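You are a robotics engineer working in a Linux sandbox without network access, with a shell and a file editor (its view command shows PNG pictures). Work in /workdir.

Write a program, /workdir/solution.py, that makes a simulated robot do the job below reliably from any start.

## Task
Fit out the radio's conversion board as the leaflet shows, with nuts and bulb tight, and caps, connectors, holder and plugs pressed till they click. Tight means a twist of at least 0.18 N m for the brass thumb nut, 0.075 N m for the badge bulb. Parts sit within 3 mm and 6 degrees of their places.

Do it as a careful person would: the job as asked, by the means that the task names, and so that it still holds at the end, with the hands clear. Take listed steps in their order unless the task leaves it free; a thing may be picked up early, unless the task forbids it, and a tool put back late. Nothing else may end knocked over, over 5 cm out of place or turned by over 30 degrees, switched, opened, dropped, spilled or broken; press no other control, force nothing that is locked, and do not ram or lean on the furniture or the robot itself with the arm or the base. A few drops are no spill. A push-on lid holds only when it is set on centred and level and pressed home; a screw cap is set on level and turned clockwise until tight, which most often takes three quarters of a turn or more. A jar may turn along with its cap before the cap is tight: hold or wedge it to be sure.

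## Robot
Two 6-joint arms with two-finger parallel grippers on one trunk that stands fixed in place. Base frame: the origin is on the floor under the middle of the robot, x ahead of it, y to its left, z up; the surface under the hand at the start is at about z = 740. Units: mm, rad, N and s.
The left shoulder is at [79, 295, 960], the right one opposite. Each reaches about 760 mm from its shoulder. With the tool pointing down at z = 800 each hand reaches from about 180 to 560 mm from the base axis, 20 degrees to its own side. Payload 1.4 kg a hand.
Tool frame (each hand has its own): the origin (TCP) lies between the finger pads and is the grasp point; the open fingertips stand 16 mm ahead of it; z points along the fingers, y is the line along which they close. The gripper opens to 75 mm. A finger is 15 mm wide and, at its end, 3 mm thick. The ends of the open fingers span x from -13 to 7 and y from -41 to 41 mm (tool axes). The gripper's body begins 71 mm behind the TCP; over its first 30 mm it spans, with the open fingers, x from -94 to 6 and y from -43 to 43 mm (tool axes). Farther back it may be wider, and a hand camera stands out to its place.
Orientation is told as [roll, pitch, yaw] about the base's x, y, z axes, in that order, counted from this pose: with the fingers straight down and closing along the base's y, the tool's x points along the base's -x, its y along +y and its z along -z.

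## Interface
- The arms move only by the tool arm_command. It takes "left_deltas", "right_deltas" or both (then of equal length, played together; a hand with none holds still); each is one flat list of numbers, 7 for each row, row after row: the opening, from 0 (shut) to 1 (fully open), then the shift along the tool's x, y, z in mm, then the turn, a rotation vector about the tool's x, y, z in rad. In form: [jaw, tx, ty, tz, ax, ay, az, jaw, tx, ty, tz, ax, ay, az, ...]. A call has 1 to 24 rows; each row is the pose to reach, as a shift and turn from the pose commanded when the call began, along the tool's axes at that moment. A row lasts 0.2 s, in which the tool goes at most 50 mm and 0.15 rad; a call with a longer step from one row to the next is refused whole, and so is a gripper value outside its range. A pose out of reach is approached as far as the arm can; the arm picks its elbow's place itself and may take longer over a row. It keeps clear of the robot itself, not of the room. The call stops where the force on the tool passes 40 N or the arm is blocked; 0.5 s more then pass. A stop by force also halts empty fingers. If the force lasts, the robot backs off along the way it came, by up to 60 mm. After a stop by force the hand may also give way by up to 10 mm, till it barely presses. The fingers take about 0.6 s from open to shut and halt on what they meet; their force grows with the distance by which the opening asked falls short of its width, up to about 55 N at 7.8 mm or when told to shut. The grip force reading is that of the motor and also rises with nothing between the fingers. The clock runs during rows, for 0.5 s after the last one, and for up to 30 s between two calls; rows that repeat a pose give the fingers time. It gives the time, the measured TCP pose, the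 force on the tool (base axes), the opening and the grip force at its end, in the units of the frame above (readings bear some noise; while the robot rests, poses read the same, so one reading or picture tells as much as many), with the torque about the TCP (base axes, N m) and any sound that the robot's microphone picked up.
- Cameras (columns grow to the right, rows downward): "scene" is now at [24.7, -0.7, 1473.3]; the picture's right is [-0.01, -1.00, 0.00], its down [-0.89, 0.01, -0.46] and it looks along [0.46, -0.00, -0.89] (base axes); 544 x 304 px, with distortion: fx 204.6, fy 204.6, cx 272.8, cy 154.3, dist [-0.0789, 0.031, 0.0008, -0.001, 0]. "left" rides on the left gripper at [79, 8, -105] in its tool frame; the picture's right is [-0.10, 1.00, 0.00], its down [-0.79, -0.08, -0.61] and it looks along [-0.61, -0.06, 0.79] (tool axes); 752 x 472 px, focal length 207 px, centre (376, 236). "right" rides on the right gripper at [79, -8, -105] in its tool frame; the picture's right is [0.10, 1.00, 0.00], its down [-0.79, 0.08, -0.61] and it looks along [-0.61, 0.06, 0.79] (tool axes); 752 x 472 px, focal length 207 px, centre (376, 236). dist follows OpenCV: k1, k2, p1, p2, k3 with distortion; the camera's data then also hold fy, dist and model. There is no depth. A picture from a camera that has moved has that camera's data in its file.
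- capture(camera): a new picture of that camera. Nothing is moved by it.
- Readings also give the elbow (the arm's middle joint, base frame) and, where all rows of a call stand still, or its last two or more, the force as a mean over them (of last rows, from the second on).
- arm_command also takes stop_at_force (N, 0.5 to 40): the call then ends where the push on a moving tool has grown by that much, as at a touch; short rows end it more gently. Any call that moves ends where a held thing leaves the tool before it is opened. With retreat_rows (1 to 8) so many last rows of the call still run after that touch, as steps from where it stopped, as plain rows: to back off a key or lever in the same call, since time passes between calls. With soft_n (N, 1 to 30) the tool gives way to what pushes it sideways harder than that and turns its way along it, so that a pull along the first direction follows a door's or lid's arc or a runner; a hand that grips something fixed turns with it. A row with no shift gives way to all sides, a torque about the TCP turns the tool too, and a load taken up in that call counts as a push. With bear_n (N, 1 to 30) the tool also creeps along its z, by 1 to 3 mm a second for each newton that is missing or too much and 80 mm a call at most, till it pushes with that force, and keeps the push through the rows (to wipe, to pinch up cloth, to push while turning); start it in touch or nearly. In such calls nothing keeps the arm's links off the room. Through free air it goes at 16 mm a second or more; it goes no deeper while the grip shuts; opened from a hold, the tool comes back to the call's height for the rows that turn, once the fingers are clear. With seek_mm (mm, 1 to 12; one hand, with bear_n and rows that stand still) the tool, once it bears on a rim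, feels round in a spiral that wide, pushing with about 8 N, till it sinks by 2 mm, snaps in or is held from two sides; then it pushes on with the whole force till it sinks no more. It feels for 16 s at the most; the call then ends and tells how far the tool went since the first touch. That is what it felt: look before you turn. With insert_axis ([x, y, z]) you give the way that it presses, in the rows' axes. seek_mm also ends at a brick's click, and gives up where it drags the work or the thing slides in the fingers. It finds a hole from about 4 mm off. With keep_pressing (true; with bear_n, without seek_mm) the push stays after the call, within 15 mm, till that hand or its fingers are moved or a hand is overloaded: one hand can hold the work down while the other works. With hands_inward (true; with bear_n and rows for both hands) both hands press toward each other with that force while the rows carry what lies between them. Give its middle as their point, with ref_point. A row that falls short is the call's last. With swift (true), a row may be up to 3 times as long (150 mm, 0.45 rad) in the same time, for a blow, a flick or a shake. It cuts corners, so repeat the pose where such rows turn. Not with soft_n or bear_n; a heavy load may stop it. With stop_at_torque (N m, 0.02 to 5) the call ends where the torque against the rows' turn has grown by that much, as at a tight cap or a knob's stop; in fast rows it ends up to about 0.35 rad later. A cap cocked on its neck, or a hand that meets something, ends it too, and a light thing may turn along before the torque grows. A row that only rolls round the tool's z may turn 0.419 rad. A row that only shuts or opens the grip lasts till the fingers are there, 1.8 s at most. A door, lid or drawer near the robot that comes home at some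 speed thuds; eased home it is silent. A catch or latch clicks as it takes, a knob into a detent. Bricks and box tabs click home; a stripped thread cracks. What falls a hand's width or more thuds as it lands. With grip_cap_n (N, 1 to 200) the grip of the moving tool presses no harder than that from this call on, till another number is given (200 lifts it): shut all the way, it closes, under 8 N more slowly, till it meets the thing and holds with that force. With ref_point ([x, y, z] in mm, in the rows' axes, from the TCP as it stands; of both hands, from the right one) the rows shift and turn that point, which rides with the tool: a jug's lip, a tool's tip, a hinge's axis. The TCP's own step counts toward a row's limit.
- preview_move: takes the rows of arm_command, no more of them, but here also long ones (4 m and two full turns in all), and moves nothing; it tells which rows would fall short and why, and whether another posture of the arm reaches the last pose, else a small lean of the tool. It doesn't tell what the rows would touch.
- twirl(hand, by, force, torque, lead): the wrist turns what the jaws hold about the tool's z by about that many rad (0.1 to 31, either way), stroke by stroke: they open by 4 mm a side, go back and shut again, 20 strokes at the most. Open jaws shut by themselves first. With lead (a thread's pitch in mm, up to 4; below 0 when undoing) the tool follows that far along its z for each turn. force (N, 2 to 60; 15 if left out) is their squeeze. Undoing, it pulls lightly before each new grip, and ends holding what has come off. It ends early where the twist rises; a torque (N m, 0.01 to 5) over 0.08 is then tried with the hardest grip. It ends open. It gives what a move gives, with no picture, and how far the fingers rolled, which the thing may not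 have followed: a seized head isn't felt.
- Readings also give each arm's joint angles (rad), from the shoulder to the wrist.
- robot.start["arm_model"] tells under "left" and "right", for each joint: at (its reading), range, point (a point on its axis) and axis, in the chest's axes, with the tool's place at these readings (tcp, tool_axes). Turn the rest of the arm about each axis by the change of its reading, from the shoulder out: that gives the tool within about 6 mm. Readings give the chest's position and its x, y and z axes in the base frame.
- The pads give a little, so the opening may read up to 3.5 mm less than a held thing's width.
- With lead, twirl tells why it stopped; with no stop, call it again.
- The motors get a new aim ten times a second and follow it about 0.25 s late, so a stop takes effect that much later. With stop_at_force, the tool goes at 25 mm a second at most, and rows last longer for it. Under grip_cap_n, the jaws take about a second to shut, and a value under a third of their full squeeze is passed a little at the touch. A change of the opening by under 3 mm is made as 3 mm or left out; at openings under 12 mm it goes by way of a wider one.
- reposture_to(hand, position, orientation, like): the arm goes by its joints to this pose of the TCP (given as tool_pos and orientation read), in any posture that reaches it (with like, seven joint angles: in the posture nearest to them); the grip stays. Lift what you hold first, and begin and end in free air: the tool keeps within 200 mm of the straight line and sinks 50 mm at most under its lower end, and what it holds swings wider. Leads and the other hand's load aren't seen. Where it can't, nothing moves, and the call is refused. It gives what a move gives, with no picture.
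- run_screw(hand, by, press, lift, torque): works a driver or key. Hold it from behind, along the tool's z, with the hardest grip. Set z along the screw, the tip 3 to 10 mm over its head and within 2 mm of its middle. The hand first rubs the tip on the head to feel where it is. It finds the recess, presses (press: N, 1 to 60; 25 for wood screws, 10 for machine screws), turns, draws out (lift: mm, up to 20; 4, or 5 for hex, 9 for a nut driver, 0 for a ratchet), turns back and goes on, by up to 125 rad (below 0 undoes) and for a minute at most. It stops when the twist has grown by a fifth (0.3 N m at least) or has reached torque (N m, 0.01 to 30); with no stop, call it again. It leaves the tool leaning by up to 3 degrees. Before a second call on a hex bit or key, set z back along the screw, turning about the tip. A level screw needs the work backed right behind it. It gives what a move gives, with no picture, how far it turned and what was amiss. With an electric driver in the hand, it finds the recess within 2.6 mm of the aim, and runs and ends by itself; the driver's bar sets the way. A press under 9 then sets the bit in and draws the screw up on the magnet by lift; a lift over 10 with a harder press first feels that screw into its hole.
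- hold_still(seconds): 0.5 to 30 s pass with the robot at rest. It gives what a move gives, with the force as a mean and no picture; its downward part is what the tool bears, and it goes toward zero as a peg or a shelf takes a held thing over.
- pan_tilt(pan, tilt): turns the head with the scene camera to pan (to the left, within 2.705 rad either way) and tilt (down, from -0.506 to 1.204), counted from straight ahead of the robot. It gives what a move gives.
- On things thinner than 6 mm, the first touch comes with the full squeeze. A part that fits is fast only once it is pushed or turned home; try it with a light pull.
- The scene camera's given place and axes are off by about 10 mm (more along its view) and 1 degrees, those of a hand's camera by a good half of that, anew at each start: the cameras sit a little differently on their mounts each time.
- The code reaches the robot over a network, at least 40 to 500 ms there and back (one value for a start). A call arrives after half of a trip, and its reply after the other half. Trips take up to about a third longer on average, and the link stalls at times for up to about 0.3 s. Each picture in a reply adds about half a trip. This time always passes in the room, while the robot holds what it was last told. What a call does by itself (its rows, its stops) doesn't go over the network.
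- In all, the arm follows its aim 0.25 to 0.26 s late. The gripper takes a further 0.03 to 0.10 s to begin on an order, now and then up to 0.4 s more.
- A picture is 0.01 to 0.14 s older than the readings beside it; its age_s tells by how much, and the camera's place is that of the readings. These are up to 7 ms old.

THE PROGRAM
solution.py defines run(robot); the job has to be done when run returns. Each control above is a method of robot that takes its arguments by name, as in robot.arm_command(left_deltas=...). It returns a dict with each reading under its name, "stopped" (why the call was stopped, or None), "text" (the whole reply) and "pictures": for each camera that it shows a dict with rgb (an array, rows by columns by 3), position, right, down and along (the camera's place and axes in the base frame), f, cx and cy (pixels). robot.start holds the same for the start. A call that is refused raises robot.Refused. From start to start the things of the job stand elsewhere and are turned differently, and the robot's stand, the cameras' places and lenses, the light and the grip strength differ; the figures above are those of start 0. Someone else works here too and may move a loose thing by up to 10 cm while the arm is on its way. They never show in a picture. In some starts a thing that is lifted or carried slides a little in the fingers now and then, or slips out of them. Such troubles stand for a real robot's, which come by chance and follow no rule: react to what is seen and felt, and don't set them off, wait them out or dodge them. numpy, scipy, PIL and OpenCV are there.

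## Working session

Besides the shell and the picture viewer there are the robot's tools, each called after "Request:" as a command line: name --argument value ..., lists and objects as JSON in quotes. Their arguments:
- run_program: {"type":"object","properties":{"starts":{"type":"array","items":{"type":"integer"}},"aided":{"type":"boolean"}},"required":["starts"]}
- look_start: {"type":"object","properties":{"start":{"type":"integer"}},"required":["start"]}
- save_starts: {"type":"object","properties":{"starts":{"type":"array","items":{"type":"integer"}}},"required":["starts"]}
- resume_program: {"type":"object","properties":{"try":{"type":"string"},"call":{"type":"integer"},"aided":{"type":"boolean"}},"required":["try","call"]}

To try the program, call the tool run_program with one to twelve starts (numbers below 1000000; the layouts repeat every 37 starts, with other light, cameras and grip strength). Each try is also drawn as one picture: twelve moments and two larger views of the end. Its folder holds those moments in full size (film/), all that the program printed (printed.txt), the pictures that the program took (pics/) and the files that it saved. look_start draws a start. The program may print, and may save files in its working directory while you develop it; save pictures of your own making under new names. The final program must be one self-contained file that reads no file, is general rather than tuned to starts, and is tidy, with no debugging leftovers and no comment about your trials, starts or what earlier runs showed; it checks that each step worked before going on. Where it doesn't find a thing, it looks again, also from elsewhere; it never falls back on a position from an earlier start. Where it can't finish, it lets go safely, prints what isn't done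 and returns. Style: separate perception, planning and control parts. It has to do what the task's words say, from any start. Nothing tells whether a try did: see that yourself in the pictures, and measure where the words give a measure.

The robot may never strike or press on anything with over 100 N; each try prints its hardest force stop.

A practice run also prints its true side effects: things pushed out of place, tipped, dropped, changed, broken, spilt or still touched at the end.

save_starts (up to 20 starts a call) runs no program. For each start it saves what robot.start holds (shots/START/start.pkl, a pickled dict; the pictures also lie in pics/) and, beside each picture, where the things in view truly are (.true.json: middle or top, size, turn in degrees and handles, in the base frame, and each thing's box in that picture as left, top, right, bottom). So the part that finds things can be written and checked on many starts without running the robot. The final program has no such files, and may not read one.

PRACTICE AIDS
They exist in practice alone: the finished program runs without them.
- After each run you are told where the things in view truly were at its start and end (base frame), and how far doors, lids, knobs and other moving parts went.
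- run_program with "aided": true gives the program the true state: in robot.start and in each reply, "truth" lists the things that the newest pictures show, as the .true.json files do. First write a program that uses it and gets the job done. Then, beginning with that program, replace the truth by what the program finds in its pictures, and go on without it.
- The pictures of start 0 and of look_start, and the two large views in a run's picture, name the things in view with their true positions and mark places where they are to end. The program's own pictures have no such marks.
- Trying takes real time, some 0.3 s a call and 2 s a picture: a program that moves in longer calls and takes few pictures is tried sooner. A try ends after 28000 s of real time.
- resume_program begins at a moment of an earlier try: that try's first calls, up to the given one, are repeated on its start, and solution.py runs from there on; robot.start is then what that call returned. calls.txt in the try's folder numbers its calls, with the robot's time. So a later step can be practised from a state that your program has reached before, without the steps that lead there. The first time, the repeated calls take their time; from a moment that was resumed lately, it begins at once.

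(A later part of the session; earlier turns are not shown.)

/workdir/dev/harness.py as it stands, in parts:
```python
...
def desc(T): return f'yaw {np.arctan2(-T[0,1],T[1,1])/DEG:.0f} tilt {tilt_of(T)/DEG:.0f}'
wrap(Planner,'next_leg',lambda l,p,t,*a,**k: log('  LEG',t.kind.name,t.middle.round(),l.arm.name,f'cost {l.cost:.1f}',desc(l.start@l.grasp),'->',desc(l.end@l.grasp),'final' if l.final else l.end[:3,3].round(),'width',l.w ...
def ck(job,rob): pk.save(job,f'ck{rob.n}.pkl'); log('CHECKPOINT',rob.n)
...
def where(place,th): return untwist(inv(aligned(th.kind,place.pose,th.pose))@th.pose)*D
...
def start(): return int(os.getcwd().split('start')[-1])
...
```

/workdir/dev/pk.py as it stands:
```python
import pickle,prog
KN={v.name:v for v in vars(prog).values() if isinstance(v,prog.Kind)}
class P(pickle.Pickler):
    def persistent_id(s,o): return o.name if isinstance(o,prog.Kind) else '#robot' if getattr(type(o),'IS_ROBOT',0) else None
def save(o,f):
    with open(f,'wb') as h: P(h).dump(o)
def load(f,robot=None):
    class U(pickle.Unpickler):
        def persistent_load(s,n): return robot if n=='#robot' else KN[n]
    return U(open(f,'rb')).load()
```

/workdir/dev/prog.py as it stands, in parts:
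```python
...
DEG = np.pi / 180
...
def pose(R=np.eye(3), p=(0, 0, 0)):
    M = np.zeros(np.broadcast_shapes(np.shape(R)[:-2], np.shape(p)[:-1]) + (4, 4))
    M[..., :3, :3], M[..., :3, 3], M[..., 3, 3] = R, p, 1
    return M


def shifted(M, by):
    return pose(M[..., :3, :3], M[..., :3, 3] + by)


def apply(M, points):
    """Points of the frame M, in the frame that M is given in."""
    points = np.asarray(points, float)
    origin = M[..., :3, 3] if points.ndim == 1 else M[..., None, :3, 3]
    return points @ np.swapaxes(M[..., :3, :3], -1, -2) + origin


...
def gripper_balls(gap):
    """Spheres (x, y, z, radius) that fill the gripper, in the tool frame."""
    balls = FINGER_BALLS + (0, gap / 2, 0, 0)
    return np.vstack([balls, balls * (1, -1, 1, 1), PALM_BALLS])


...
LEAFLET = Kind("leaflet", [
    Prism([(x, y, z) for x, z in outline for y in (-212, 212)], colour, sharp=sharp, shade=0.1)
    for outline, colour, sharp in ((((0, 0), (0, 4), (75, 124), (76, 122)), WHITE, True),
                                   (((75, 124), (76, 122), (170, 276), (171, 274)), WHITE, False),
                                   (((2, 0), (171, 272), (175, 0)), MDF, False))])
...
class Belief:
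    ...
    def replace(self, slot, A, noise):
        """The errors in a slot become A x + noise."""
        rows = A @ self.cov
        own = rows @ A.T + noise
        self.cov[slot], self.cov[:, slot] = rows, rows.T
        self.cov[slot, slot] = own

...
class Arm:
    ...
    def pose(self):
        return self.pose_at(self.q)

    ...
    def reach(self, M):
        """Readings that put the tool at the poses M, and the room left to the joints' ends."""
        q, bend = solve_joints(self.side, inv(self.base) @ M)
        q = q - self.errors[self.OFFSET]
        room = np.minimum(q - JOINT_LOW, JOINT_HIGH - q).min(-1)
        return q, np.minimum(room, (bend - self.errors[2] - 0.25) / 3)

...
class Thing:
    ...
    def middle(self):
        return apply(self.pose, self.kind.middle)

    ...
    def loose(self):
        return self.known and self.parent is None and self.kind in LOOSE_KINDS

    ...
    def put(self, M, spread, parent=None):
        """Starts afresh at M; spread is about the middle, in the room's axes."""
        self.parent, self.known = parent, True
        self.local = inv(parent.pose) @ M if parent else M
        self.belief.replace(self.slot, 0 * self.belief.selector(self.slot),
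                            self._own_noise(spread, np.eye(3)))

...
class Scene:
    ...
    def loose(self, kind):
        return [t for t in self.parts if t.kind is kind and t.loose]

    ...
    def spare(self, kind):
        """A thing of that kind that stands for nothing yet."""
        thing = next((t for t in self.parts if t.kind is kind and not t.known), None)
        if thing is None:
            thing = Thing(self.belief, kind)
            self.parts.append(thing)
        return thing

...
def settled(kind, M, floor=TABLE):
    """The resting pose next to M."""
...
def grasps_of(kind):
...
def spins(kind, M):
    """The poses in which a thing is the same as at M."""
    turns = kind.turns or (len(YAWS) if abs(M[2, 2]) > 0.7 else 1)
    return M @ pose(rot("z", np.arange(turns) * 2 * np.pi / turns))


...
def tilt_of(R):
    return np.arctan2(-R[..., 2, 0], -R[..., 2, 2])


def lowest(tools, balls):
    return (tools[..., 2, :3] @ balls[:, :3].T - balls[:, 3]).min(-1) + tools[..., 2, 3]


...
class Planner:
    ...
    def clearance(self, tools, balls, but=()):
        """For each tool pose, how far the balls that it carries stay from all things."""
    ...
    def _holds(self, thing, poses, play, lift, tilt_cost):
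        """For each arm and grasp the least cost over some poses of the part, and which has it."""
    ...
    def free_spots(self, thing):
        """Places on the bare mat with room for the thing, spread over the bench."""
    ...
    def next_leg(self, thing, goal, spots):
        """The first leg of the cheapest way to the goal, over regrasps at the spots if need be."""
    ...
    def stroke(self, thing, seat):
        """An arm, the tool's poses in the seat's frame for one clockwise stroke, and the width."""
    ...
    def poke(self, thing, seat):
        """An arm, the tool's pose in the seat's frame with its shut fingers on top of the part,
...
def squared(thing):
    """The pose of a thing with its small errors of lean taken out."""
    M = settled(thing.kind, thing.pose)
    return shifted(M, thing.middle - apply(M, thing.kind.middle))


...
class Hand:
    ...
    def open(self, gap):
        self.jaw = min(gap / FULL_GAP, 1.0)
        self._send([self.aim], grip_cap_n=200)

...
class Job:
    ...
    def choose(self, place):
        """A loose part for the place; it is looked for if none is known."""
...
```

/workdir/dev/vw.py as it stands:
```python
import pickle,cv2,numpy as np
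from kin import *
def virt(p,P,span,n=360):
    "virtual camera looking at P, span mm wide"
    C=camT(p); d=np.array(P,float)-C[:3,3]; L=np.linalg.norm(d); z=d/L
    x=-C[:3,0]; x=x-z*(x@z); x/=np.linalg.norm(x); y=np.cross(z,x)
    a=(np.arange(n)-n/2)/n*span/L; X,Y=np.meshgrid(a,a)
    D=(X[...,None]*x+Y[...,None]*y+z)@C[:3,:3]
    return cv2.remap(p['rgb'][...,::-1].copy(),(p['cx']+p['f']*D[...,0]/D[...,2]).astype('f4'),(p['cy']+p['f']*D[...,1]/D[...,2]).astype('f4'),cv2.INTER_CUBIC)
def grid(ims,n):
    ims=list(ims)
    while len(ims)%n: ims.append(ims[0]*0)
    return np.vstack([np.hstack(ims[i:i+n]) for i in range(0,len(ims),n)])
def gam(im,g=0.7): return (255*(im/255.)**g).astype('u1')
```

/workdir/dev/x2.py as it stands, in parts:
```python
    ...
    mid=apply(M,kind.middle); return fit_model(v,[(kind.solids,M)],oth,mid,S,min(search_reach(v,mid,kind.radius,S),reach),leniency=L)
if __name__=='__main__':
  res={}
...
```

Request:
run_program --starts '[0,1,2,3,4,5,6,7,8,9]'

```text
start 0: the program ran to its end; ended at 64 s after 30 calls; force stops 0; side effects: none; picture: runs/026_start0/film.png
truly, at the start (base frame, mm): conversion board middle [476.0, 76.0, 778.0], turned -93.0 degrees; red amplifier module middle [549.0, -167.0, 751.0], turned 16.0 degrees; white spacer middle [516.0, -88.0, 747.0], turned 147.0 degrees; white spacer middle [610.0, 142.0, 747.0], turned 158.0 degrees; white spacer middle [439.0, -207.0, 747.0], turned -79.0 degrees; black power supply middle [541.0, 311.0, 756.0], turned 31.0 degrees; wooden clamp bar middle [300.0, 186.0, 746.0], turned -160.0 degrees; black post cap middle [442.0, -302.0, 746.0], turned -131.0 degrees; black post cap middle [299.0, -71.0, 746.0], turned 76.0 degrees; black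 post cap middle [486.0, -254.0, 746.0], turned -111.0 degrees; black post cap middle [341.0, -92.0, 746.0], turned -155.0 degrees; green terminal block middle [288.0, -139.0, 746.0], turned 174.0 degrees; green terminal block middle [610.0, -39.0, 746.0], turned -128.0 degrees; brass thumb nut middle [308.0, 108.0, 747.0], turned 12.0 degrees; brass thumb nut middle [414.0, 281.0, 747.0], turned -105.0 degrees; green lever connector middle [386.0, 399.0, 747.0], turned 0.0 degrees
truly, at the end (base frame, mm): conversion board middle [476.0, 76.0, 778.0], turned -93.0 degrees; red amplifier module middle [549.0, -167.0, 751.0], turned 16.0 degrees; white spacer middle [591.0, -93.0, 747.0], turned -108.0 degrees; white spacer middle [610.0, 142.0, 747.0], turned 158.0 degrees; white spacer middle [439.0, -207.0, 747.0], turned -79.0 degrees; black power supply middle [541.0, 311.0, 756.0], turned 31.0 degrees; wooden clamp bar middle [300.0, 186.0, 746.0], turned -160.0 degrees; black post cap middle [442.0, -302.0, 746.0], turned -131.0 degrees; black post cap middle [299.0, -71.0, 746.0], turned 76.0 degrees; black post cap middle [486.0, -254.0, 746.0], turned -111.0 degrees; black post cap middle [341.0, -92.0, 746.0], turned -155.0 degrees; green terminal block middle [288.0, -139.0, 746.0], turned 174.0 degrees; green terminal block middle [610.0, -39.0, 746.0], turned -128.0 degrees; brass thumb nut middle [308.0, 108.0, 747.0], turned 12.0 degrees; brass thumb nut middle [414.0, 281.0, 747.0], turned -105.0 degrees; green lever connector middle [386.0, 399.0, 747.0], turned 0.0 degrees

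start 1: the program ran to its end; ended at 74 s after 31 calls; force stops 0; side effects: none; picture: runs/026_start1/film.png
truly, at the start (base frame, mm): conversion board middle [569.0, 34.0, 778.0], turned -89.0 degrees; red amplifier module middle [636.0, -179.0, 751.0], turned -80.0 degrees; white spacer middle [394.0, -225.0, 747.0], turned -48.0 degrees; white spacer middle [646.0, -331.0, 747.0], turned -163.0 degrees; white spacer middle [448.0, -179.0, 747.0], turned -62.0 degrees; white spacer middle [485.0, -363.0, 747.0], turned 74.0 degrees; black power supply middle [568.0, 251.0, 756.0], turned 132.0 degrees; wooden clamp bar middle [441.0, 408.0, 746.0], turned -151.0 degrees; black post cap middle [514.0, -170.0, 746.0], turned -27.0 degrees; black post cap middle [523.0, -237.0, 746.0], turned 89.0 degrees; black post cap middle [524.0, -291.0, 746.0], turned 164.0 degrees; green terminal block middle [605.0, -368.0, 746.0], turned -16.0 degrees; green terminal block middle [467.0, -241.0, 746.0], turned 80.0 degrees; brass thumb nut middle [722.0, 373.0, 747.0], turned -151.0 degrees; brass thumb nut middle [392.0, 202.0, 747.0], turned 50.0 degrees; green lever connector middle [434.0, 113.0, 747.0], turned -170.0 degrees
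truly, at the end (base frame, mm): conversion board middle [569.0, 34.0, 778.0], turned -89.0 degrees; red amplifier module middle [636.0, -179.0, 751.0], turned -80.0 degrees; white spacer middle [394.0, -225.0, 747.0], turned -48.0 degrees; white spacer middle [646.0, -331.0, 747.0], turned -163.0 degrees; white spacer middle [448.0, -179.0, 747.0], turned -62.0 degrees; white spacer middle [485.0, -363.0, 747.0], turned 74.0 degrees; black power supply middle [568.0, 251.0, 756.0], turned 132.0 degrees; wooden clamp bar middle [441.0, 408.0, 746.0], turned -151.0 degrees; black post cap middle [514.0, -170.0, 746.0], turned -27.0 degrees; black post cap middle [523.0, -237.0, 746.0], turned 89.0 degrees; black post cap middle [524.0, -291.0, 746.0], turned 164.0 degrees; black post cap middle [718.0, -229.0, 746.0], turned 106.0 degrees; green terminal block middle [605.0, -368.0, 746.0], turned -16.0 degrees; green terminal block middle [467.0, -241.0, 746.0], turned 80.0 degrees; brass thumb nut middle [722.0, 373.0, 747.0], turned -151.0 degrees; brass thumb nut middle [392.0, 202.0, 747.0], turned 50.0 degrees

start 2: the program ran to its end; ended at 67 s after 29 calls; force stops 0; side effects: none; picture: runs/026_start2/film.png
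truly, at the start (base frame, mm): conversion board middle [507.0, 99.0, 778.0], turned -91.0 degrees; red amplifier module middle [617.0, -139.0, 751.0], turned -87.0 degrees; white spacer middle [421.0, -234.0, 747.0], turned 134.0 degrees; white spacer middle [439.0, -360.0, 747.0], turned 123.0 degrees; white spacer middle [499.0, -309.0, 747.0], turned -22.0 degrees; black power supply middle [653.0, 339.0, 756.0], turned -91.0 degrees; wooden clamp bar middle [430.0, 295.0, 746.0], turned 81.0 degrees; black post cap middle [477.0, -145.0, 746.0], turned -44.0 degrees; black post cap middle [445.0, -65.0, 746.0], turned -15.0 degrees; black post cap middle [512.0, -78.0, 746.0], turned -13.0 degrees; green terminal block middle [484.0, -253.0, 746.0], turned 80.0 degrees; green terminal block middle [332.0, -247.0, 746.0], turned 106.0 degrees; brass thumb nut middle [644.0, 120.0, 747.0], turned 120.0 degrees; brass thumb nut middle [357.0, 186.0, 747.0], turned -179.0 degrees; green lever connector middle [338.0, 341.0, 747.0], turned -123.0 degrees; green lever connector middle [566.0, 293.0, 747.0], turned -159.0 degrees
truly, at the end (base frame, mm): conversion board middle [507.0, 99.0, 778.0], turned -91.0 degrees; red amplifier module middle [617.0, -139.0, 751.0], turned -87.0 degrees; white spacer middle [421.0, -234.0, 747.0], turned 134.0 degrees; white spacer middle [439.0, -360.0, 747.0], turned 123.0 degrees; white spacer middle [711.0, -152.0, 747.0], turned 173.0 degrees; white spacer middle [499.0, -309.0, 747.0], turned -22.0 degrees; black power supply middle [653.0, 339.0, 756.0], turned -91.0 degrees; wooden clamp bar middle [430.0, 295.0, 746.0], turned 81.0 degrees; black post cap middle [477.0, -145.0, 746.0], turned -44.0 degrees;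 black post cap middle [445.0, -65.0, 746.0], turned -15.0 degrees; black post cap middle [674.0, -278.0, 746.0], turned -24.0 degrees; green terminal block middle [484.0, -253.0, 746.0], turned 80.0 degrees; green terminal block middle [332.0, -247.0, 746.0], turned 106.0 degrees; brass thumb nut middle [644.0, 120.0, 747.0], turned 120.0 degrees; brass thumb nut middle [357.0, 186.0, 747.0], turned -179.0 degrees; green lever connector middle [338.0, 341.0, 747.0], turned -123.0 degrees

start 3: the program ran to its end; ended at 67 s after 31 calls; force stops 0; side effects: none; picture: runs/026_start3/film.png
truly, at the start (base frame, mm): conversion board middle [518.0, 48.0, 778.0], turned 92.0 degrees; red amplifier module middle [583.0, -270.0, 751.0], turned -9.0 degrees; white spacer middle [384.0, -166.0, 747.0], turned -32.0 degrees; white spacer middle [463.0, -233.0, 747.0], turned 148.0 degrees; white spacer middle [589.0, -178.0, 747.0], turned -143.0 degrees; white spacer middle [406.0, -256.0, 747.0], turned -85.0 degrees; black power supply middle [628.0, 289.0, 756.0], turned -77.0 degrees; wooden clamp bar middle [383.0, 228.0, 746.0], turned 83.0 degrees; black post cap middle [497.0, -405.0, 746.0], turned -150.0 degrees; black post cap middle [529.0, -125.0, 746.0], turned -36.0 degrees; black post cap middle [397.0, -316.0, 746.0], turned -102.0 degrees; green terminal block middle [380.0, -214.0, 746.0], turned 154.0 degrees; green terminal block middle [358.0, -286.0, 746.0], turned -57.0 degrees; brass thumb nut middle [487.0, 247.0, 747.0], turned -102.0 degrees; brass thumb nut middle [383.0, 114.0, 747.0], turned 71.0 degrees; green lever connector middle [372.0, 305.0, 747.0], turned -141.0 degrees
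truly, at the end (base frame, mm): conversion board middle [518.0, 48.0, 778.0], turned 92.0 degrees; red amplifier module middle [583.0, -270.0, 751.0], turned -9.0 degrees; white spacer middle [384.0, -166.0, 747.0], turned -32.0 degrees; white spacer middle [463.0, -233.0, 747.0], turned 148.0 degrees; white spacer middle [589.0, -178.0, 747.0], turned -143.0 degrees; white spacer middle [406.0, -256.0, 747.0], turned -85.0 degrees; black power supply middle [628.0, 289.0, 756.0], turned -77.0 degrees; wooden clamp bar middle [383.0, 228.0, 746.0], turned 83.0 degrees; black post cap middle [661.0, 28.0, 746.0], turned 121.0 degrees; black post cap middle [497.0, -405.0, 746.0], turned -150.0 degrees; black post cap middle [397.0, -316.0, 746.0], turned -102.0 degrees; green terminal block middle [380.0, -214.0, 746.0], turned 154.0 degrees; green terminal block middle [358.0, -286.0, 746.0], turned -57.0 degrees; brass thumb nut middle [487.0, 247.0, 747.0], turned -102.0 degrees; brass thumb nut middle [383.0, 114.0, 747.0], turned 71.0 degrees; green lever connector middle [372.0, 305.0, 747.0], turned -141.0 degrees

start 4: the program ran to its end; ended at 68 s after 29 calls; force stops 0; side effects: none; picture: runs/026_start4/film.png
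truly, at the start (base frame, mm): conversion board middle [562.0, 125.0, 778.0], turned -92.0 degrees; red amplifier module middle [716.0, -184.0, 751.0], turned 92.0 degrees; white spacer middle [429.0, 172.0, 747.0], turned -111.0 degrees; white spacer middle [480.0, -222.0, 747.0], turned -7.0 degrees; white spacer middle [485.0, -59.0, 747.0], turned 171.0 degrees; black power supply middle [678.0, 337.0, 756.0], turned -108.0 degrees; wooden clamp bar middle [453.0, 396.0, 746.0], turned -133.0 degrees; black post cap middle [417.0, -36.0, 746.0], turned -80.0 degrees; black post cap middle [445.0, -220.0, 746.0], turned 41.0 degrees; black post cap middle [436.0, -167.0, 746.0], turned 68.0 degrees; black post cap middle [407.0, -95.0, 746.0], turned -7.0 degrees; green terminal block middle [523.0, -261.0, 746.0], turned -23.0 degrees; green terminal block middle [378.0, 105.0, 746.0], turned 101.0 degrees; brass thumb nut middle [706.0, 182.0, 747.0], turned -130.0 degrees; brass thumb nut middle [409.0, 220.0, 747.0], turned -114.0 degrees; green lever connector middle [528.0, 542.0, 747.0], turned -59.0 degrees
truly, at the end (base frame, mm): conversion board middle [562.0, 125.0, 778.0], turned -92.0 degrees; red amplifier module middle [716.0, -184.0, 751.0], turned 92.0 degrees; white spacer middle [583.0, -147.0, 747.0], turned 96.0 degrees; white spacer middle [480.0, -222.0, 747.0], turned -7.0 degrees; black power supply middle [678.0, 337.0, 756.0], turned -108.0 degrees; wooden clamp bar middle [453.0, 396.0, 746.0], turned -133.0 degrees; black post cap middle [445.0, -220.0, 746.0], turned 41.0 degrees; black post cap middle [436.0, -167.0, 746.0], turned 68.0 degrees; green terminal block middle [523.0, -261.0, 746.0], turned -23.0 degrees;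 green terminal block middle [378.0, 105.0, 746.0], turned 101.0 degrees; brass thumb nut middle [706.0, 182.0, 747.0], turned -130.0 degrees; brass thumb nut middle [409.0, 220.0, 747.0], turned -114.0 degrees; green lever connector middle [528.0, 542.0, 747.0], turned -59.0 degrees; green lever connector middle [380.0, 157.0, 747.0], turned -82.0 degrees; badge lamp holder middle [411.0, 306.0, 753.0], turned -90.0 degrees; badge bulb middle [498.0, -163.0, 750.0], turned 108.0 degrees

start 5: the program ran to its end; ended at 63 s after 30 calls; force stops 0; side effects: none; picture: runs/026_start5/film.png
truly, at the start (base frame, mm): conversion board middle [475.0, -20.0, 778.0], turned -90.0 degrees; red amplifier module middle [423.0, -431.0, 751.0], turned 86.0 degrees; white spacer middle [500.0, -227.0, 747.0], turned 137.0 degrees; white spacer middle [603.0, -141.0, 747.0], turned 140.0 degrees; white spacer middle [353.0, -358.0, 747.0], turned 109.0 degrees; white spacer middle [325.0, -230.0, 747.0], turned -125.0 degrees; black power supply middle [638.0, 276.0, 756.0], turned 79.0 degrees; wooden clamp bar middle [547.0, 179.0, 746.0], turned -78.0 degrees; black post cap middle [394.0, -248.0, 746.0], turned -152.0 degrees; black post cap middle [456.0, -216.0, 746.0], turned 95.0 degrees; black post cap middle [399.0, -213.0, 746.0], turned 160.0 degrees; green terminal block middle [306.0, -392.0, 746.0], turned -88.0 degrees; green terminal block middle [505.0, -175.0, 746.0], turned 1.0 degrees; brass thumb nut middle [511.0, 233.0, 747.0], turned -166.0 degrees; brass thumb nut middle [272.0, 68.0, 747.0], turned 112.0 degrees; green lever connector middle [420.0, 208.0, 747.0], turned 112.0 degrees
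truly, at the end (base frame, mm): conversion board middle [475.0, -20.0, 778.0], turned -90.0 degrees; red amplifier module middle [423.0, -431.0, 751.0], turned 86.0 degrees; white spacer middle [500.0, -227.0, 747.0], turned 137.0 degrees; white spacer middle [603.0, -141.0, 747.0], turned 140.0 degrees; white spacer middle [353.0, -358.0, 747.0], turned 109.0 degrees; white spacer middle [325.0, -230.0, 747.0], turned -125.0 degrees; black power supply middle [638.0, 276.0, 756.0], turned 79.0 degrees; wooden clamp bar middle [547.0, 179.0, 746.0], turned -78.0 degrees; black post cap middle [394.0, -248.0, 746.0], turned -152.0 degrees; black post cap middle [456.0, -216.0, 746.0], turned 95.0 degrees; black post cap middle [638.0, -321.0, 746.0], turned -89.0 degrees; black post cap middle [399.0, -213.0, 746.0], turned 160.0 degrees; green terminal block middle [306.0, -392.0, 746.0], turned -88.0 degrees; green terminal block middle [505.0, -175.0, 746.0], turned 1.0 degrees; brass thumb nut middle [511.0, 233.0, 747.0], turned -166.0 degrees; brass thumb nut middle [272.0, 68.0, 747.0], turned 112.0 degrees

start 6: the program ran to its end; ended at 58 s after 29 calls; force stops 0; side effects: none; picture: runs/026_start6/film.png
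truly, at the start (base frame, mm): conversion board middle [537.0, 132.0, 778.0], turned -88.0 degrees; red amplifier module middle [542.0, -78.0, 751.0], turned -80.0 degrees; white spacer middle [451.0, -119.0, 747.0], turned -101.0 degrees; white spacer middle [468.0, -233.0, 747.0], turned 46.0 degrees; white spacer middle [417.0, -193.0, 747.0], turned -123.0 degrees; white spacer middle [412.0, -28.0, 747.0], turned 25.0 degrees; black power supply middle [563.0, 368.0, 756.0], turned -69.0 degrees; wooden clamp bar middle [468.0, 522.0, 746.0], turned 158.0 degrees; black post cap middle [684.0, -263.0, 746.0], turned -93.0 degrees; black post cap middle [430.0, -251.0, 746.0], turned -42.0 degrees; black post cap middle [350.0, -82.0, 746.0], turned -127.0 degrees; green terminal block middle [340.0, 160.0, 746.0], turned 18.0 degrees; green terminal block middle [697.0, -169.0, 746.0], turned 25.0 degrees; brass thumb nut middle [330.0, 221.0, 747.0], turned 74.0 degrees; brass thumb nut middle [418.0, 371.0, 747.0], turned 95.0 degrees; green lever connector middle [347.0, 288.0, 747.0], turned 172.0 degrees
truly, at the end (base frame, mm): conversion board middle [537.0, 132.0, 778.0], turned -88.0 degrees; red amplifier module middle [542.0, -78.0, 751.0], turned -80.0 degrees; white spacer middle [468.0, -233.0, 747.0], turned 46.0 degrees; white spacer middle [417.0, -193.0, 747.0], turned -123.0 degrees; black power supply middle [563.0, 368.0, 756.0], turned -69.0 degrees; wooden clamp bar middle [468.0, 522.0, 746.0], turned 158.0 degrees; black post cap middle [629.0, -190.0, 746.0], turned -126.0 degrees; black post cap middle [684.0, -263.0, 746.0], turned -93.0 degrees; black post cap middle [430.0, -251.0, 746.0], turned -42.0 degrees; green terminal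 block middle [340.0, 160.0, 746.0], turned 18.0 degrees; green terminal block middle [697.0, -169.0, 746.0], turned 25.0 degrees; brass thumb nut middle [330.0, 221.0, 747.0], turned 74.0 degrees; brass thumb nut middle [418.0, 371.0, 747.0], turned 95.0 degrees; green lever connector middle [347.0, 288.0, 747.0], turned 172.0 degrees; green lever connector middle [399.0, 287.0, 747.0], turned -170.0 degrees; badge lamp holder middle [308.0, 71.0, 753.0], turned 41.0 degrees

start 7: the program ran to its end; ended at 74 s after 31 calls; force stops 0; side effects: none; picture: runs/026_start7/film.png
truly, at the start (base frame, mm): conversion board middle [507.0, 44.0, 778.0], turned -89.0 degrees; red amplifier module middle [757.0, -205.0, 751.0], turned 132.0 degrees; white spacer middle [537.0, -233.0, 747.0], turned 15.0 degrees; white spacer middle [485.0, -123.0, 747.0], turned -123.0 degrees; white spacer middle [406.0, -128.0, 747.0], turned 178.0 degrees; white spacer middle [653.0, 78.0, 747.0], turned -171.0 degrees; black power supply middle [648.0, 291.0, 756.0], turned -82.0 degrees; wooden clamp bar middle [340.0, 400.0, 746.0], turned 41.0 degrees; black post cap middle [575.0, -145.0, 746.0], turned -61.0 degrees; black post cap middle [350.0, -149.0, 746.0], turned -69.0 degrees; black post cap middle [505.0, -313.0, 746.0], turned 12.0 degrees; black post cap middle [380.0, -336.0, 746.0], turned -62.0 degrees; green terminal block middle [359.0, -191.0, 746.0], turned -27.0 degrees; green terminal block middle [362.0, -107.0, 746.0], turned 84.0 degrees; brass thumb nut middle [469.0, 208.0, 747.0], turned -78.0 degrees; brass thumb nut middle [359.0, 149.0, 747.0], turned 145.0 degrees
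truly, at the end (base frame, mm): conversion board middle [507.0, 44.0, 778.0], turned -89.0 degrees; red amplifier module middle [757.0, -205.0, 751.0], turned 132.0 degrees; white spacer middle [537.0, -233.0, 747.0], turned 15.0 degrees; white spacer middle [406.0, -128.0, 747.0], turned 178.0 degrees; white spacer middle [653.0, 78.0, 747.0], turned -171.0 degrees; black power supply middle [648.0, 291.0, 756.0], turned -82.0 degrees; wooden clamp bar middle [340.0, 400.0, 746.0], turned 41.0 degrees; black post cap middle [575.0, -145.0, 746.0], turned -61.0 degrees; black post cap middle [350.0, -149.0, 746.0], turned -69.0 degrees; black post cap middle [505.0, -313.0, 746.0], turned 12.0 degrees; black post cap middle [380.0, -336.0, 746.0], turned -62.0 degrees; green terminal block middle [359.0, -191.0, 746.0], turned -27.0 degrees; green terminal block middle [362.0, -107.0, 746.0], turned 84.0 degrees; brass thumb nut middle [469.0, 208.0, 747.0], turned -78.0 degrees; brass thumb nut middle [359.0, 149.0, 747.0], turned 145.0 degrees; green lever connector middle [475.0, 397.0, 747.0], turned -86.0 degrees

start 8: the program ran to its end; ended at 75 s after 31 calls; force stops 0; side effects: none; picture: runs/026_start8/film.png
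truly, at the start (base frame, mm): conversion board middle [544.0, 40.0, 778.0], turned -94.0 degrees; red amplifier module middle [599.0, -186.0, 751.0], turned -83.0 degrees; white spacer middle [468.0, -241.0, 747.0], turned 61.0 degrees; white spacer middle [624.0, -309.0, 747.0], turned -32.0 degrees; white spacer middle [414.0, -243.0, 747.0], turned 46.0 degrees; white spacer middle [511.0, -128.0, 747.0], turned 131.0 degrees; black power supply middle [704.0, 335.0, 756.0], turned -97.0 degrees; wooden clamp bar middle [372.0, 88.0, 746.0], turned 178.0 degrees; black post cap middle [362.0, -225.0, 746.0], turned 81.0 degrees; black post cap middle [342.0, -127.0, 746.0], turned -21.0 degrees; black post cap middle [438.0, -194.0, 746.0], turned -9.0 degrees; black post cap middle [323.0, -182.0, 746.0], turned -164.0 degrees; green terminal block middle [371.0, -184.0, 746.0], turned -65.0 degrees; green terminal block middle [685.0, -242.0, 746.0], turned 105.0 degrees; brass thumb nut middle [625.0, 212.0, 747.0], turned -143.0 degrees; brass thumb nut middle [448.0, 328.0, 747.0], turned -156.0 degrees
truly, at the end (base frame, mm): conversion board middle [544.0, 40.0, 778.0], turned -94.0 degrees; red amplifier module middle [599.0, -186.0, 751.0], turned -83.0 degrees; white spacer middle [468.0, -241.0, 747.0], turned 61.0 degrees; white spacer middle [624.0, -309.0, 747.0], turned -32.0 degrees; white spacer middle [414.0, -243.0, 747.0], turned 46.0 degrees; black power supply middle [704.0, 335.0, 756.0], turned -97.0 degrees; wooden clamp bar middle [372.0, 88.0, 746.0], turned 178.0 degrees; black post cap middle [362.0, -225.0, 746.0], turned 81.0 degrees; black post cap middle [342.0, -127.0, 746.0], turned -21.0 degrees; black post cap middle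 [438.0, -194.0, 746.0], turned -9.0 degrees; black post cap middle [323.0, -182.0, 746.0], turned -164.0 degrees; green terminal block middle [371.0, -184.0, 746.0], turned -65.0 degrees; green terminal block middle [685.0, -242.0, 746.0], turned 105.0 degrees; brass thumb nut middle [625.0, 212.0, 747.0], turned -143.0 degrees; brass thumb nut middle [448.0, 328.0, 747.0], turned -156.0 degrees; green lever connector middle [478.0, 221.0, 747.0], turned -141.0 degrees

start 9: the program ran to its end; ended at 77 s after 31 calls; force stops 0; side effects: none; picture: runs/026_start9/film.png
truly, at the start (base frame, mm): conversion board middle [525.0, 30.0, 778.0], turned -90.0 degrees; red amplifier module middle [516.0, -354.0, 751.0], turned -76.0 degrees; white spacer middle [659.0, 128.0, 747.0], turned -172.0 degrees; white spacer middle [483.0, -140.0, 747.0], turned -116.0 degrees; white spacer middle [623.0, -228.0, 747.0], turned 132.0 degrees; white spacer middle [389.0, -194.0, 747.0], turned -94.0 degrees; black power supply middle [621.0, 285.0, 756.0], turned -84.0 degrees; wooden clamp bar middle [476.0, 440.0, 746.0], turned -158.0 degrees; black post cap middle [545.0, -207.0, 746.0], turned 149.0 degrees; black post cap middle [394.0, -253.0, 746.0], turned -147.0 degrees; black post cap middle [384.0, -125.0, 746.0], turned 168.0 degrees; green terminal block middle [442.0, -146.0, 746.0], turned -59.0 degrees; green terminal block middle [557.0, -152.0, 746.0], turned 24.0 degrees; brass thumb nut middle [463.0, 248.0, 747.0], turned 4.0 degrees; brass thumb nut middle [554.0, 209.0, 747.0], turned -97.0 degrees; green lever connector middle [381.0, 282.0, 747.0], turned -30.0 degrees
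truly, at the end (base frame, mm): conversion board middle [525.0, 30.0, 778.0], turned -90.0 degrees; red amplifier module middle [516.0, -354.0, 751.0], turned -76.0 degrees; white spacer middle [659.0, 128.0, 747.0], turned -172.0 degrees; white spacer middle [623.0, -228.0, 747.0], turned 132.0 degrees; white spacer middle [389.0, -194.0, 747.0], turned -94.0 degrees; black power supply middle [621.0, 285.0, 756.0], turned -84.0 degrees; wooden clamp bar middle [476.0, 440.0, 746.0], turned -158.0 degrees; black post cap middle [695.0, -201.0, 746.0], turned 124.0 degrees; black post cap middle [394.0, -253.0, 746.0], turned -147.0 degrees; black post cap middle [384.0, -125.0, 746.0], turned 168.0 degrees; green terminal block middle [442.0, -146.0, 746.0], turned -59.0 degrees; green terminal block middle [557.0, -152.0, 746.0], turned 24.0 degrees; brass thumb nut middle [463.0, 248.0, 747.0], turned 4.0 degrees; brass thumb nut middle [554.0, 209.0, 747.0], turned -97.0 degrees; green lever connector middle [381.0, 282.0, 747.0], turned -30.0 degrees; green lever connector middle [550.0, 274.0, 747.0], turned 136.0 degrees
```

```bash
cd /workdir && tail -qn1 runs/026_start*/sum.txt; python - <<'E'
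import json,glob
for n in range(20):
    T={}
    for f in glob.glob(f'shots/{n}/pics/*.true.json'):
        for t in json.load(open(f))['things']: T[(t['name'],*t['centre'])]=t
    g=lambda s:[(int(t['centre'][0]),int(t['centre'][1]),int(t['yaw'])) for t in T.values() if s in t['name']]
    far=max(T.values(),key=lambda t:((t['centre'][0]-60)**2+(abs(t['centre'][1])-300)**2)*('board' not in t['name'] and 'leaf' not in t['name']))
    print(n,'board',g('conversion b'),'psu',g('supply'),'amp',g('ampl'),'bar',g('clamp'),'far',far['name'][:14],far['centre'][:2])
E
cat > dev/y1.py <<'E'
import sys,time
from prog import *
import pk
def desc(T): return f'{np.arctan2(-T[0,1],T[1,1])/DEG:.0f}/{tilt_of(T)/DEG:.0f}'
def sim(n,verbose=False,dx=0):
    job=pk.load(f'/workdir/dev/ex{n}.pkl'); sc,pl=job.scene,job.planner; out=[]
    for i,p in enumerate(job.places):
        k=p.kind; L=sc.loose(k)
        if not L: out.append(f'{i}:{k.name[:5]}?'); th=sc.spare(k)
        else:
            th=job.choose(p); legs=[]
            try:
                for _ in range(5):
                    l=pl.next_leg(th,p.pose,pl.free_spots(th)); legs.append(l)
                    if verbose: print(i,k.name,th.middle.round(),l.arm.name,f'{l.cost:.1f}',desc(l.start@l.grasp),desc(l.end@l.grasp),l.end[:3,3].round())
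                    if l.final: break
                    th.put(settled(k,l.end),sc.AT_REST)
                if len(legs)>1 or legs[0].cost>2.5: out.append(f'{i}:{k.name[:3]}x{len(legs)}({legs[0].cost:.1f})')
            except Trouble as t: out.append(f'**{i}:{k.name[:5]}{th.middle[:2].round()}**')
        th.put(p.pose,np.full(6,.01),p.host); p.part=th
        try:
            if k.thread: a,s,w=pl.stroke(th,p.pose); out+=[f'{i}:stroke{len(s)}']*(len(s)<16)
            if k.clicks: pl.poke(th,p.pose)
        except Trouble as t: out.append(f'**{i}:{t}**')
    print(n,sc.board.pose[:2,3].round(),*out,flush=True)
if __name__=='__main__':
    for n in sys.argv[1:]:
        if n!='v': sim(int(n),'v' in sys.argv)
E
cd dev && (python y1.py 0 1 2 3 4 > /tmp/a.txt & python y1.py 5 6 7 8 9 > /tmp/b.txt; wait); cat /tmp/a.txt /tmp/b.txt
```

```text
missing ['thumb nut'] []
missing ['clamp bar', 'thumb nut'] [('bulb', 2)]
missing [] []
missing ['lever connector'] []
missing [] []
missing [] []
missing ['thumb nut'] []
missing [] []
missing [] []
missing ['amplifier'] [('cap', 5)]
0 board [(476, 76, -93)] psu [(541, 311, 31)] amp [(549, -167, 16)] bar [(300, 186, -160)] far green terminal [610.0, -39.0]
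1 board [(569, 34, -89)] psu [(568, 251, 132)] amp [(636, -179, -80)] bar [(441, 408, -151)] far brass thumb nu [722.0, 373.0]
2 board [(507, 99, -91)] psu [(653, 339, -91)] amp [(617, -139, -87)] bar [(430, 295, 81)] far brass thumb nu [644.0, 120.0]
3 board [(518, 48, 92)] psu [(628, 289, -77)] amp [(583, -270, -9)] bar [(383, 228, 83)] far black power su [628.0, 289.0]
4 board [(562, 125, -92)] psu [(678, 337, -108)] amp [(716, -184, 92)] bar [(453, 396, -133)] far red amplifier  [716.0, -184.0]
5 board [(475, -20, -90)] psu [(638, 276, 79)] amp [(423, -431, 86)] bar [(547, 179, -78)] far black power su [638.0, 276.0]
6 board [(537, 132, -88)] psu [(563, 368, -69)] amp [(542, -78, -80)] bar [(468, 522, 158)] far green terminal [697.0, -169.0]
7 board [(507, 44, -89)] psu [(648, 291, -82)] amp [(757, -205, 132)] bar [(340, 400, 41)] far red amplifier  [757.0, -205.0]
8 board [(544, 40, -94)] psu [(704, 335, -97)] amp [(599, -186, -83)] bar [(372, 88, 178)] far black power su [704.0, 335.0]
9 board [(525, 30, -90)] psu [(621, 285, -84)] amp [(516, -354, -76)] bar [(476, 440, -158)] far white spacer [659.0, 128.0]
10 board [(525, 30, -90)] psu [(587, 293, 24)] amp [(659, -346, -38)] bar [(359, 163, -178)] far brass thumb nu [658.0, -84.0]
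11 board [(522, 127, -91)] psu [(650, 382, -86)] amp [(608, -196, -34)] bar [(497, 359, -59)] far white spacer [663.0, -7.0]
12 board [(375, -20, -90)] psu [(396, 237, -96)] amp [(437, -291, 112)] bar [(288, 253, 178)] far black post cap [507.0, 47.0]
13 board [(498, -21, -91)] psu [(547, 252, 45)] amp [(618, -337, 38)] bar [(372, 311, 150)] far red amplifier  [618.0, -337.0]
14 board [(578, 92, -89)] psu [(628, 320, -87)] amp [(592, -213, 68)] bar [(483, 289, -26)] far black power su [628.0, 320.0]
15 board [(569, -34, -87)] psu [(651, 215, -97)] amp [(633, -288, 167)] bar [(400, 0, -104)] far white spacer [665.0, -375.0]
16 board [(525, -70, -90)] psu [(660, 270, 112)] amp [(486, -484, -27)] bar [(338, 90, 165)] far black power su [660.0, 270.0]
17 board [(593, 141, -91)] psu [(688, 350, -153)] amp [(619, -119, -84)] bar [(564, 343, 56)] far black power su [688.0, 350.0]
18 board [(490, -130, -93)] psu [(413, 237, 102)] amp [(528, -392, -68)] bar [(514, 85, 131)] far white spacer [617.0, -126.0]
19 board [(525, 80, -90)] psu [(633, 309, -89)] amp [(428, -338, 127)] bar [(382, 235, -162)] far green terminal [657.0, -3.0]
0 [477.  78.] 5:capx2(2.9) 6:capx2(2.8) 9:terx2(2.9) 14:thumb? 15:plux2(2.8) 17:levx2(2.7)
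1 [579.  36.] 5:capx2(3.0) 7:capx2(2.9) **8:cap[ 731. -226.]** 9:terx2(3.2) **10:termi[ 618. -367.]** **11:power[577. 253.]** 12:clamp? 13:stroke10 14:thumb? 15:plux2(2.8) 16:levx2(2.9) 17:levx2(2.8) 18:lamx2(2.5) 19:bulx2(2.7) 19:stroke13
2 [503. 104.] **4:ampli[ 616. -134.]** 6:capx2(2.8) 8:capx2(2.9) 9:terx2(3.3) **11:power[649. 346.]** 15:plux2(2.9) 18:lamx2(2.5) 19:bulx2(2.8)
3 [524.  46.] 5:capx2(3.2) **6:cap[668.  25.]** 8:capx2(3.2) 9:terx3(4.2) 10:terx2(3.3) **11:power[636. 288.]** 15:plux2(2.9) **16:lever[362. 172.]** 17:lever? 19:bulx2(2.5)
4 [555. 131.] **4:ampli[ 716. -175.]** 6:capx2(2.8) 7:capx2(2.8) 8:capx2(2.8) 9:terx2(3.3) **11:power[668. 346.]** **13:thumb[698. 191.]** 15:plux2(3.0) 19:bulx2(2.7) 19:stroke13
5 [480. -14.] 6:capx2(3.0) 7:capx2(2.9) **8:cap[ 647. -316.]** 10:terx2(3.1) **11:power[640. 285.]** 15:plux2(2.8) 17:levx2(2.5) **18:lamp [332. -11.]**
6 [531. 132.] 6:capx2(3.4) **8:cap[ 679. -262.]** **10:termi[ 692. -168.]** 14:thumb? 15:plux2(2.8) 18:lamx2(2.5)
7 [521.  50.] **4:ampli[ 776. -197.]** **5:cap[ 592. -138.]** 6:capx2(2.9) 9:terx1(2.5) **11:power[661. 300.]** 15:plux2(2.8) 17:levx2(2.6) 18:lamx2(2.7)
8 [539.  37.] 6:capx2(3.0) 7:capx2(3.1) 8:capx1(2.7) 9:terx2(3.2) 10:terx2(3.4) **11:power[707. 335.]** 13:stroke13 15:plux2(3.0) 17:levx2(2.7) 18:lamx2(2.6)
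9 [515.  31.] 4:ampli? 6:capx2(3.2) **8:cap[ 687. -203.]** 9:terx2(2.8) 10:terx2(3.2) **11:power[610. 288.]** 15:plux2(2.8) 17:levx2(2.6) 19:bulx2(2.8)
```

```bash
cd /workdir/dev && python - <<'E'
import re
s=open('y1.py').read()
s=s.replace("""except Trouble as t: out.append(f'**{i}:{k.name[:5]}{th.middle[:2].round()}**')""","""except Trouble as t: out.append(f'\\n   **{i}:{k.name[:5]}{th.middle[:2].round()} {why(pl,th,p)}**')""")
s=s.replace("def sim(","""def why(pl,th,p):
    k=th.kind; G=grasps_of(k); o=[]
    for nm,P,play,lift in(('pick',spins(k,squared(th)),PICK_PLAY,30),('put',spins(k,p.pose),RELEASE_PLAY,k.entry+12)):
        c=pl._holds(th,P,play,lift,0)[0].min()
        if np.isfinite(c): o.append(nm+' ok'); continue
        T=(P[:,None]@G.tool); W=np.broadcast_to(G.width,T.shape[:2]); m=(abs(T[...,2,1])<.2)&(abs(tilt_of(T))<80*DEG); T=T[m]; W=W[m]
        room=np.max([np.minimum(a.reach(T)[1],a.reach(shifted(T,lift*UP))[1]) for a in pl.arms],0)
        fl=np.array([lowest(t,gripper_balls(w+play)) for t,w in zip(T,W)])-TABLE
        cl=np.array([min(pl.clearance(t[None],gripper_balls(w+q),[th])[0] for q in(0,play)) if r>0 and f>0 else -99 for t,w,r,f in zip(T,W,room,fl)])
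        j=cl.argmax(); who=''
        if cl[j]>-99: who=min((t for t in pl.scene.things if t is not th),key=lambda t:pl.clearance(T[j][None],gripper_balls(W[j]+play),[x for x in pl.scene.things if x is not t])[0]).kind.name
        o.append(f'{nm}: room {room[fl>1].max():.2f} clear {cl[j]:.1f} {who} {desc(T[j])} r{room[j]:.2f}')
    return o
def sim(""")
s=s.replace("if len(legs)>1 or legs[0].cost>2.5:","if len(legs)>2 or legs[0].cost>3.5:")
open('y1.py','w').write(s)
E
(python y1.py 0 1 2 3 4 > /tmp/a.txt & python y1.py 5 6 7 8 9 > /tmp/b.txt; wait); cat /tmp/a.txt /tmp/b.txt
```

```text
0 [477.  78.] 14:thumb?
1 [579.  36.] 
   **8:cap[ 731. -226.] ['pick: room -0.48 clear -99.0  -74/-75 r-0.98', 'put ok']** 
   **10:termi[ 618. -367.] ['pick: room -0.14 clear -99.0  -106/-75 r-0.32', 'put ok']** 
   **11:power[577. 253.] ['pick ok', 'put: room -0.12 clear -99.0  -89/-80 r-0.60']** 12:clamp? 13:stroke10 14:thumb? 19:stroke13
2 [503. 104.] 
   **4:ampli[ 616. -134.] ['pick ok', 'put ok']** 
   **11:power[649. 346.] ['pick: room -0.24 clear -99.0  -90/-75 r-0.46', 'put ok']**
3 [524.  46.] 
   **6:cap[668.  25.] ['pick: room -0.15 clear -17.5 board -54/50 r0.04', 'put ok']** 9:terx3(4.2) 
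   **11:power[636. 288.] ['pick: room -0.14 clear -99.0  -77/-75 r-0.56', 'put ok']** 
   **16:lever[362. 172.] ['pick ok', 'put: room 0.42 clear 1.7 board 92/-15 r0.02']** 17:lever?
4 [555. 131.] 
   **4:ampli[ 716. -175.] ['pick ok', 'put ok']** 
   **11:power[668. 346.] ['pick: room -0.14 clear -99.0  -107/-75 r-0.14', 'put: room -0.10 clear -99.0  -91/-75 r-0.57']** 
   **13:thumb[698. 191.] ['pick: room 0.24 clear -7.2 cap 15/40 r0.03', 'put ok']** 19:stroke13
5 [480. -14.] 
   **8:cap[ 647. -316.] ['pick: room -0.22 clear -99.0  93/-75 r-0.46', 'put ok']** 
   **11:power[640. 285.] ['pick: room -0.18 clear -99.0  80/-75 r-0.61', 'put ok']** 
   **18:lamp [332. -11.] ['pick: room 0.62 clear -0.6 stand 8/-10 r0.28', 'put ok']**
6 [531. 132.] 
   **8:cap[ 679. -262.] ['pick: room -0.32 clear -99.0  87/-75 r-0.72', 'put ok']** 
   **10:termi[ 692. -168.] ['pick: room -0.33 clear -99.0  -64/-75 r-0.94', 'put ok']** 14:thumb?
7 [521.  50.] 
   **4:ampli[ 776. -197.] ['pick: room -0.19 clear -99.0  132/-35 r-0.32', 'put ok']** 
   **5:cap[ 592. -138.] ['pick: room -0.08 clear -99.0  120/-75 r-0.22', 'put ok']** 
   **11:power[661. 300.] ['pick: room -0.24 clear -99.0  -82/-75 r-0.59', 'put ok']**
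8 [539.  37.] 
   **11:power[707. 335.] ['pick: room -0.37 clear -99.0  -98/-75 r-0.50', 'put: room 0.11 clear -2.5 board 85/55 r0.05']** 13:stroke13
9 [515.  31.] 4:ampli? 
   **8:cap[ 687. -203.] ['pick: room -0.18 clear -99.0  -55/-75 r-1.03', 'put ok']** 
   **11:power[610. 288.] ['pick: room -0.10 clear -99.0  -84/-75 r-0.53', 'put ok']**
```

```bash
cd /workdir/dev && cat > mp.py <<'E'
import sys
from prog import *
import pk
from vw import grid
def draw(sc,extra=(),z=0.62):
    H,W=sc.mat.shape; im=cv2.resize(np.where(sc.mat[::-1,::-1],200,90).astype('u1'),None,fx=5*z,fy=5*z,interpolation=cv2.INTER_NEAREST); im=np.dstack([im]*3)
    P=lambda p:(np.c_[717.5-p[:,1],847.5-p[:,0]]*z).astype('i4')
    for t in sc.things:
        for s in t.kind.solids[:1 if t.kind in(LEAFLET,) else 99]: cv2.fillConvexPoly(im,cv2.convexHull(P(apply(t.pose,s.corners))),[int(c) for c in s.colour[::-1]])
    for p in extra: cv2.circle(im,tuple(P(np.array([p]))[0].tolist()),3,(0,0,255),-1)
    return im[:, int(110*z):int(1280*z)]
if __name__=='__main__':
    cv2.imwrite('/workdir/v/a.png',grid([draw(pk.load(f'ex{n}.pkl').scene) for n in sys.argv[1:]],2))
E
python mp.py 1 4 8 9
```

```text
(no output)
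```

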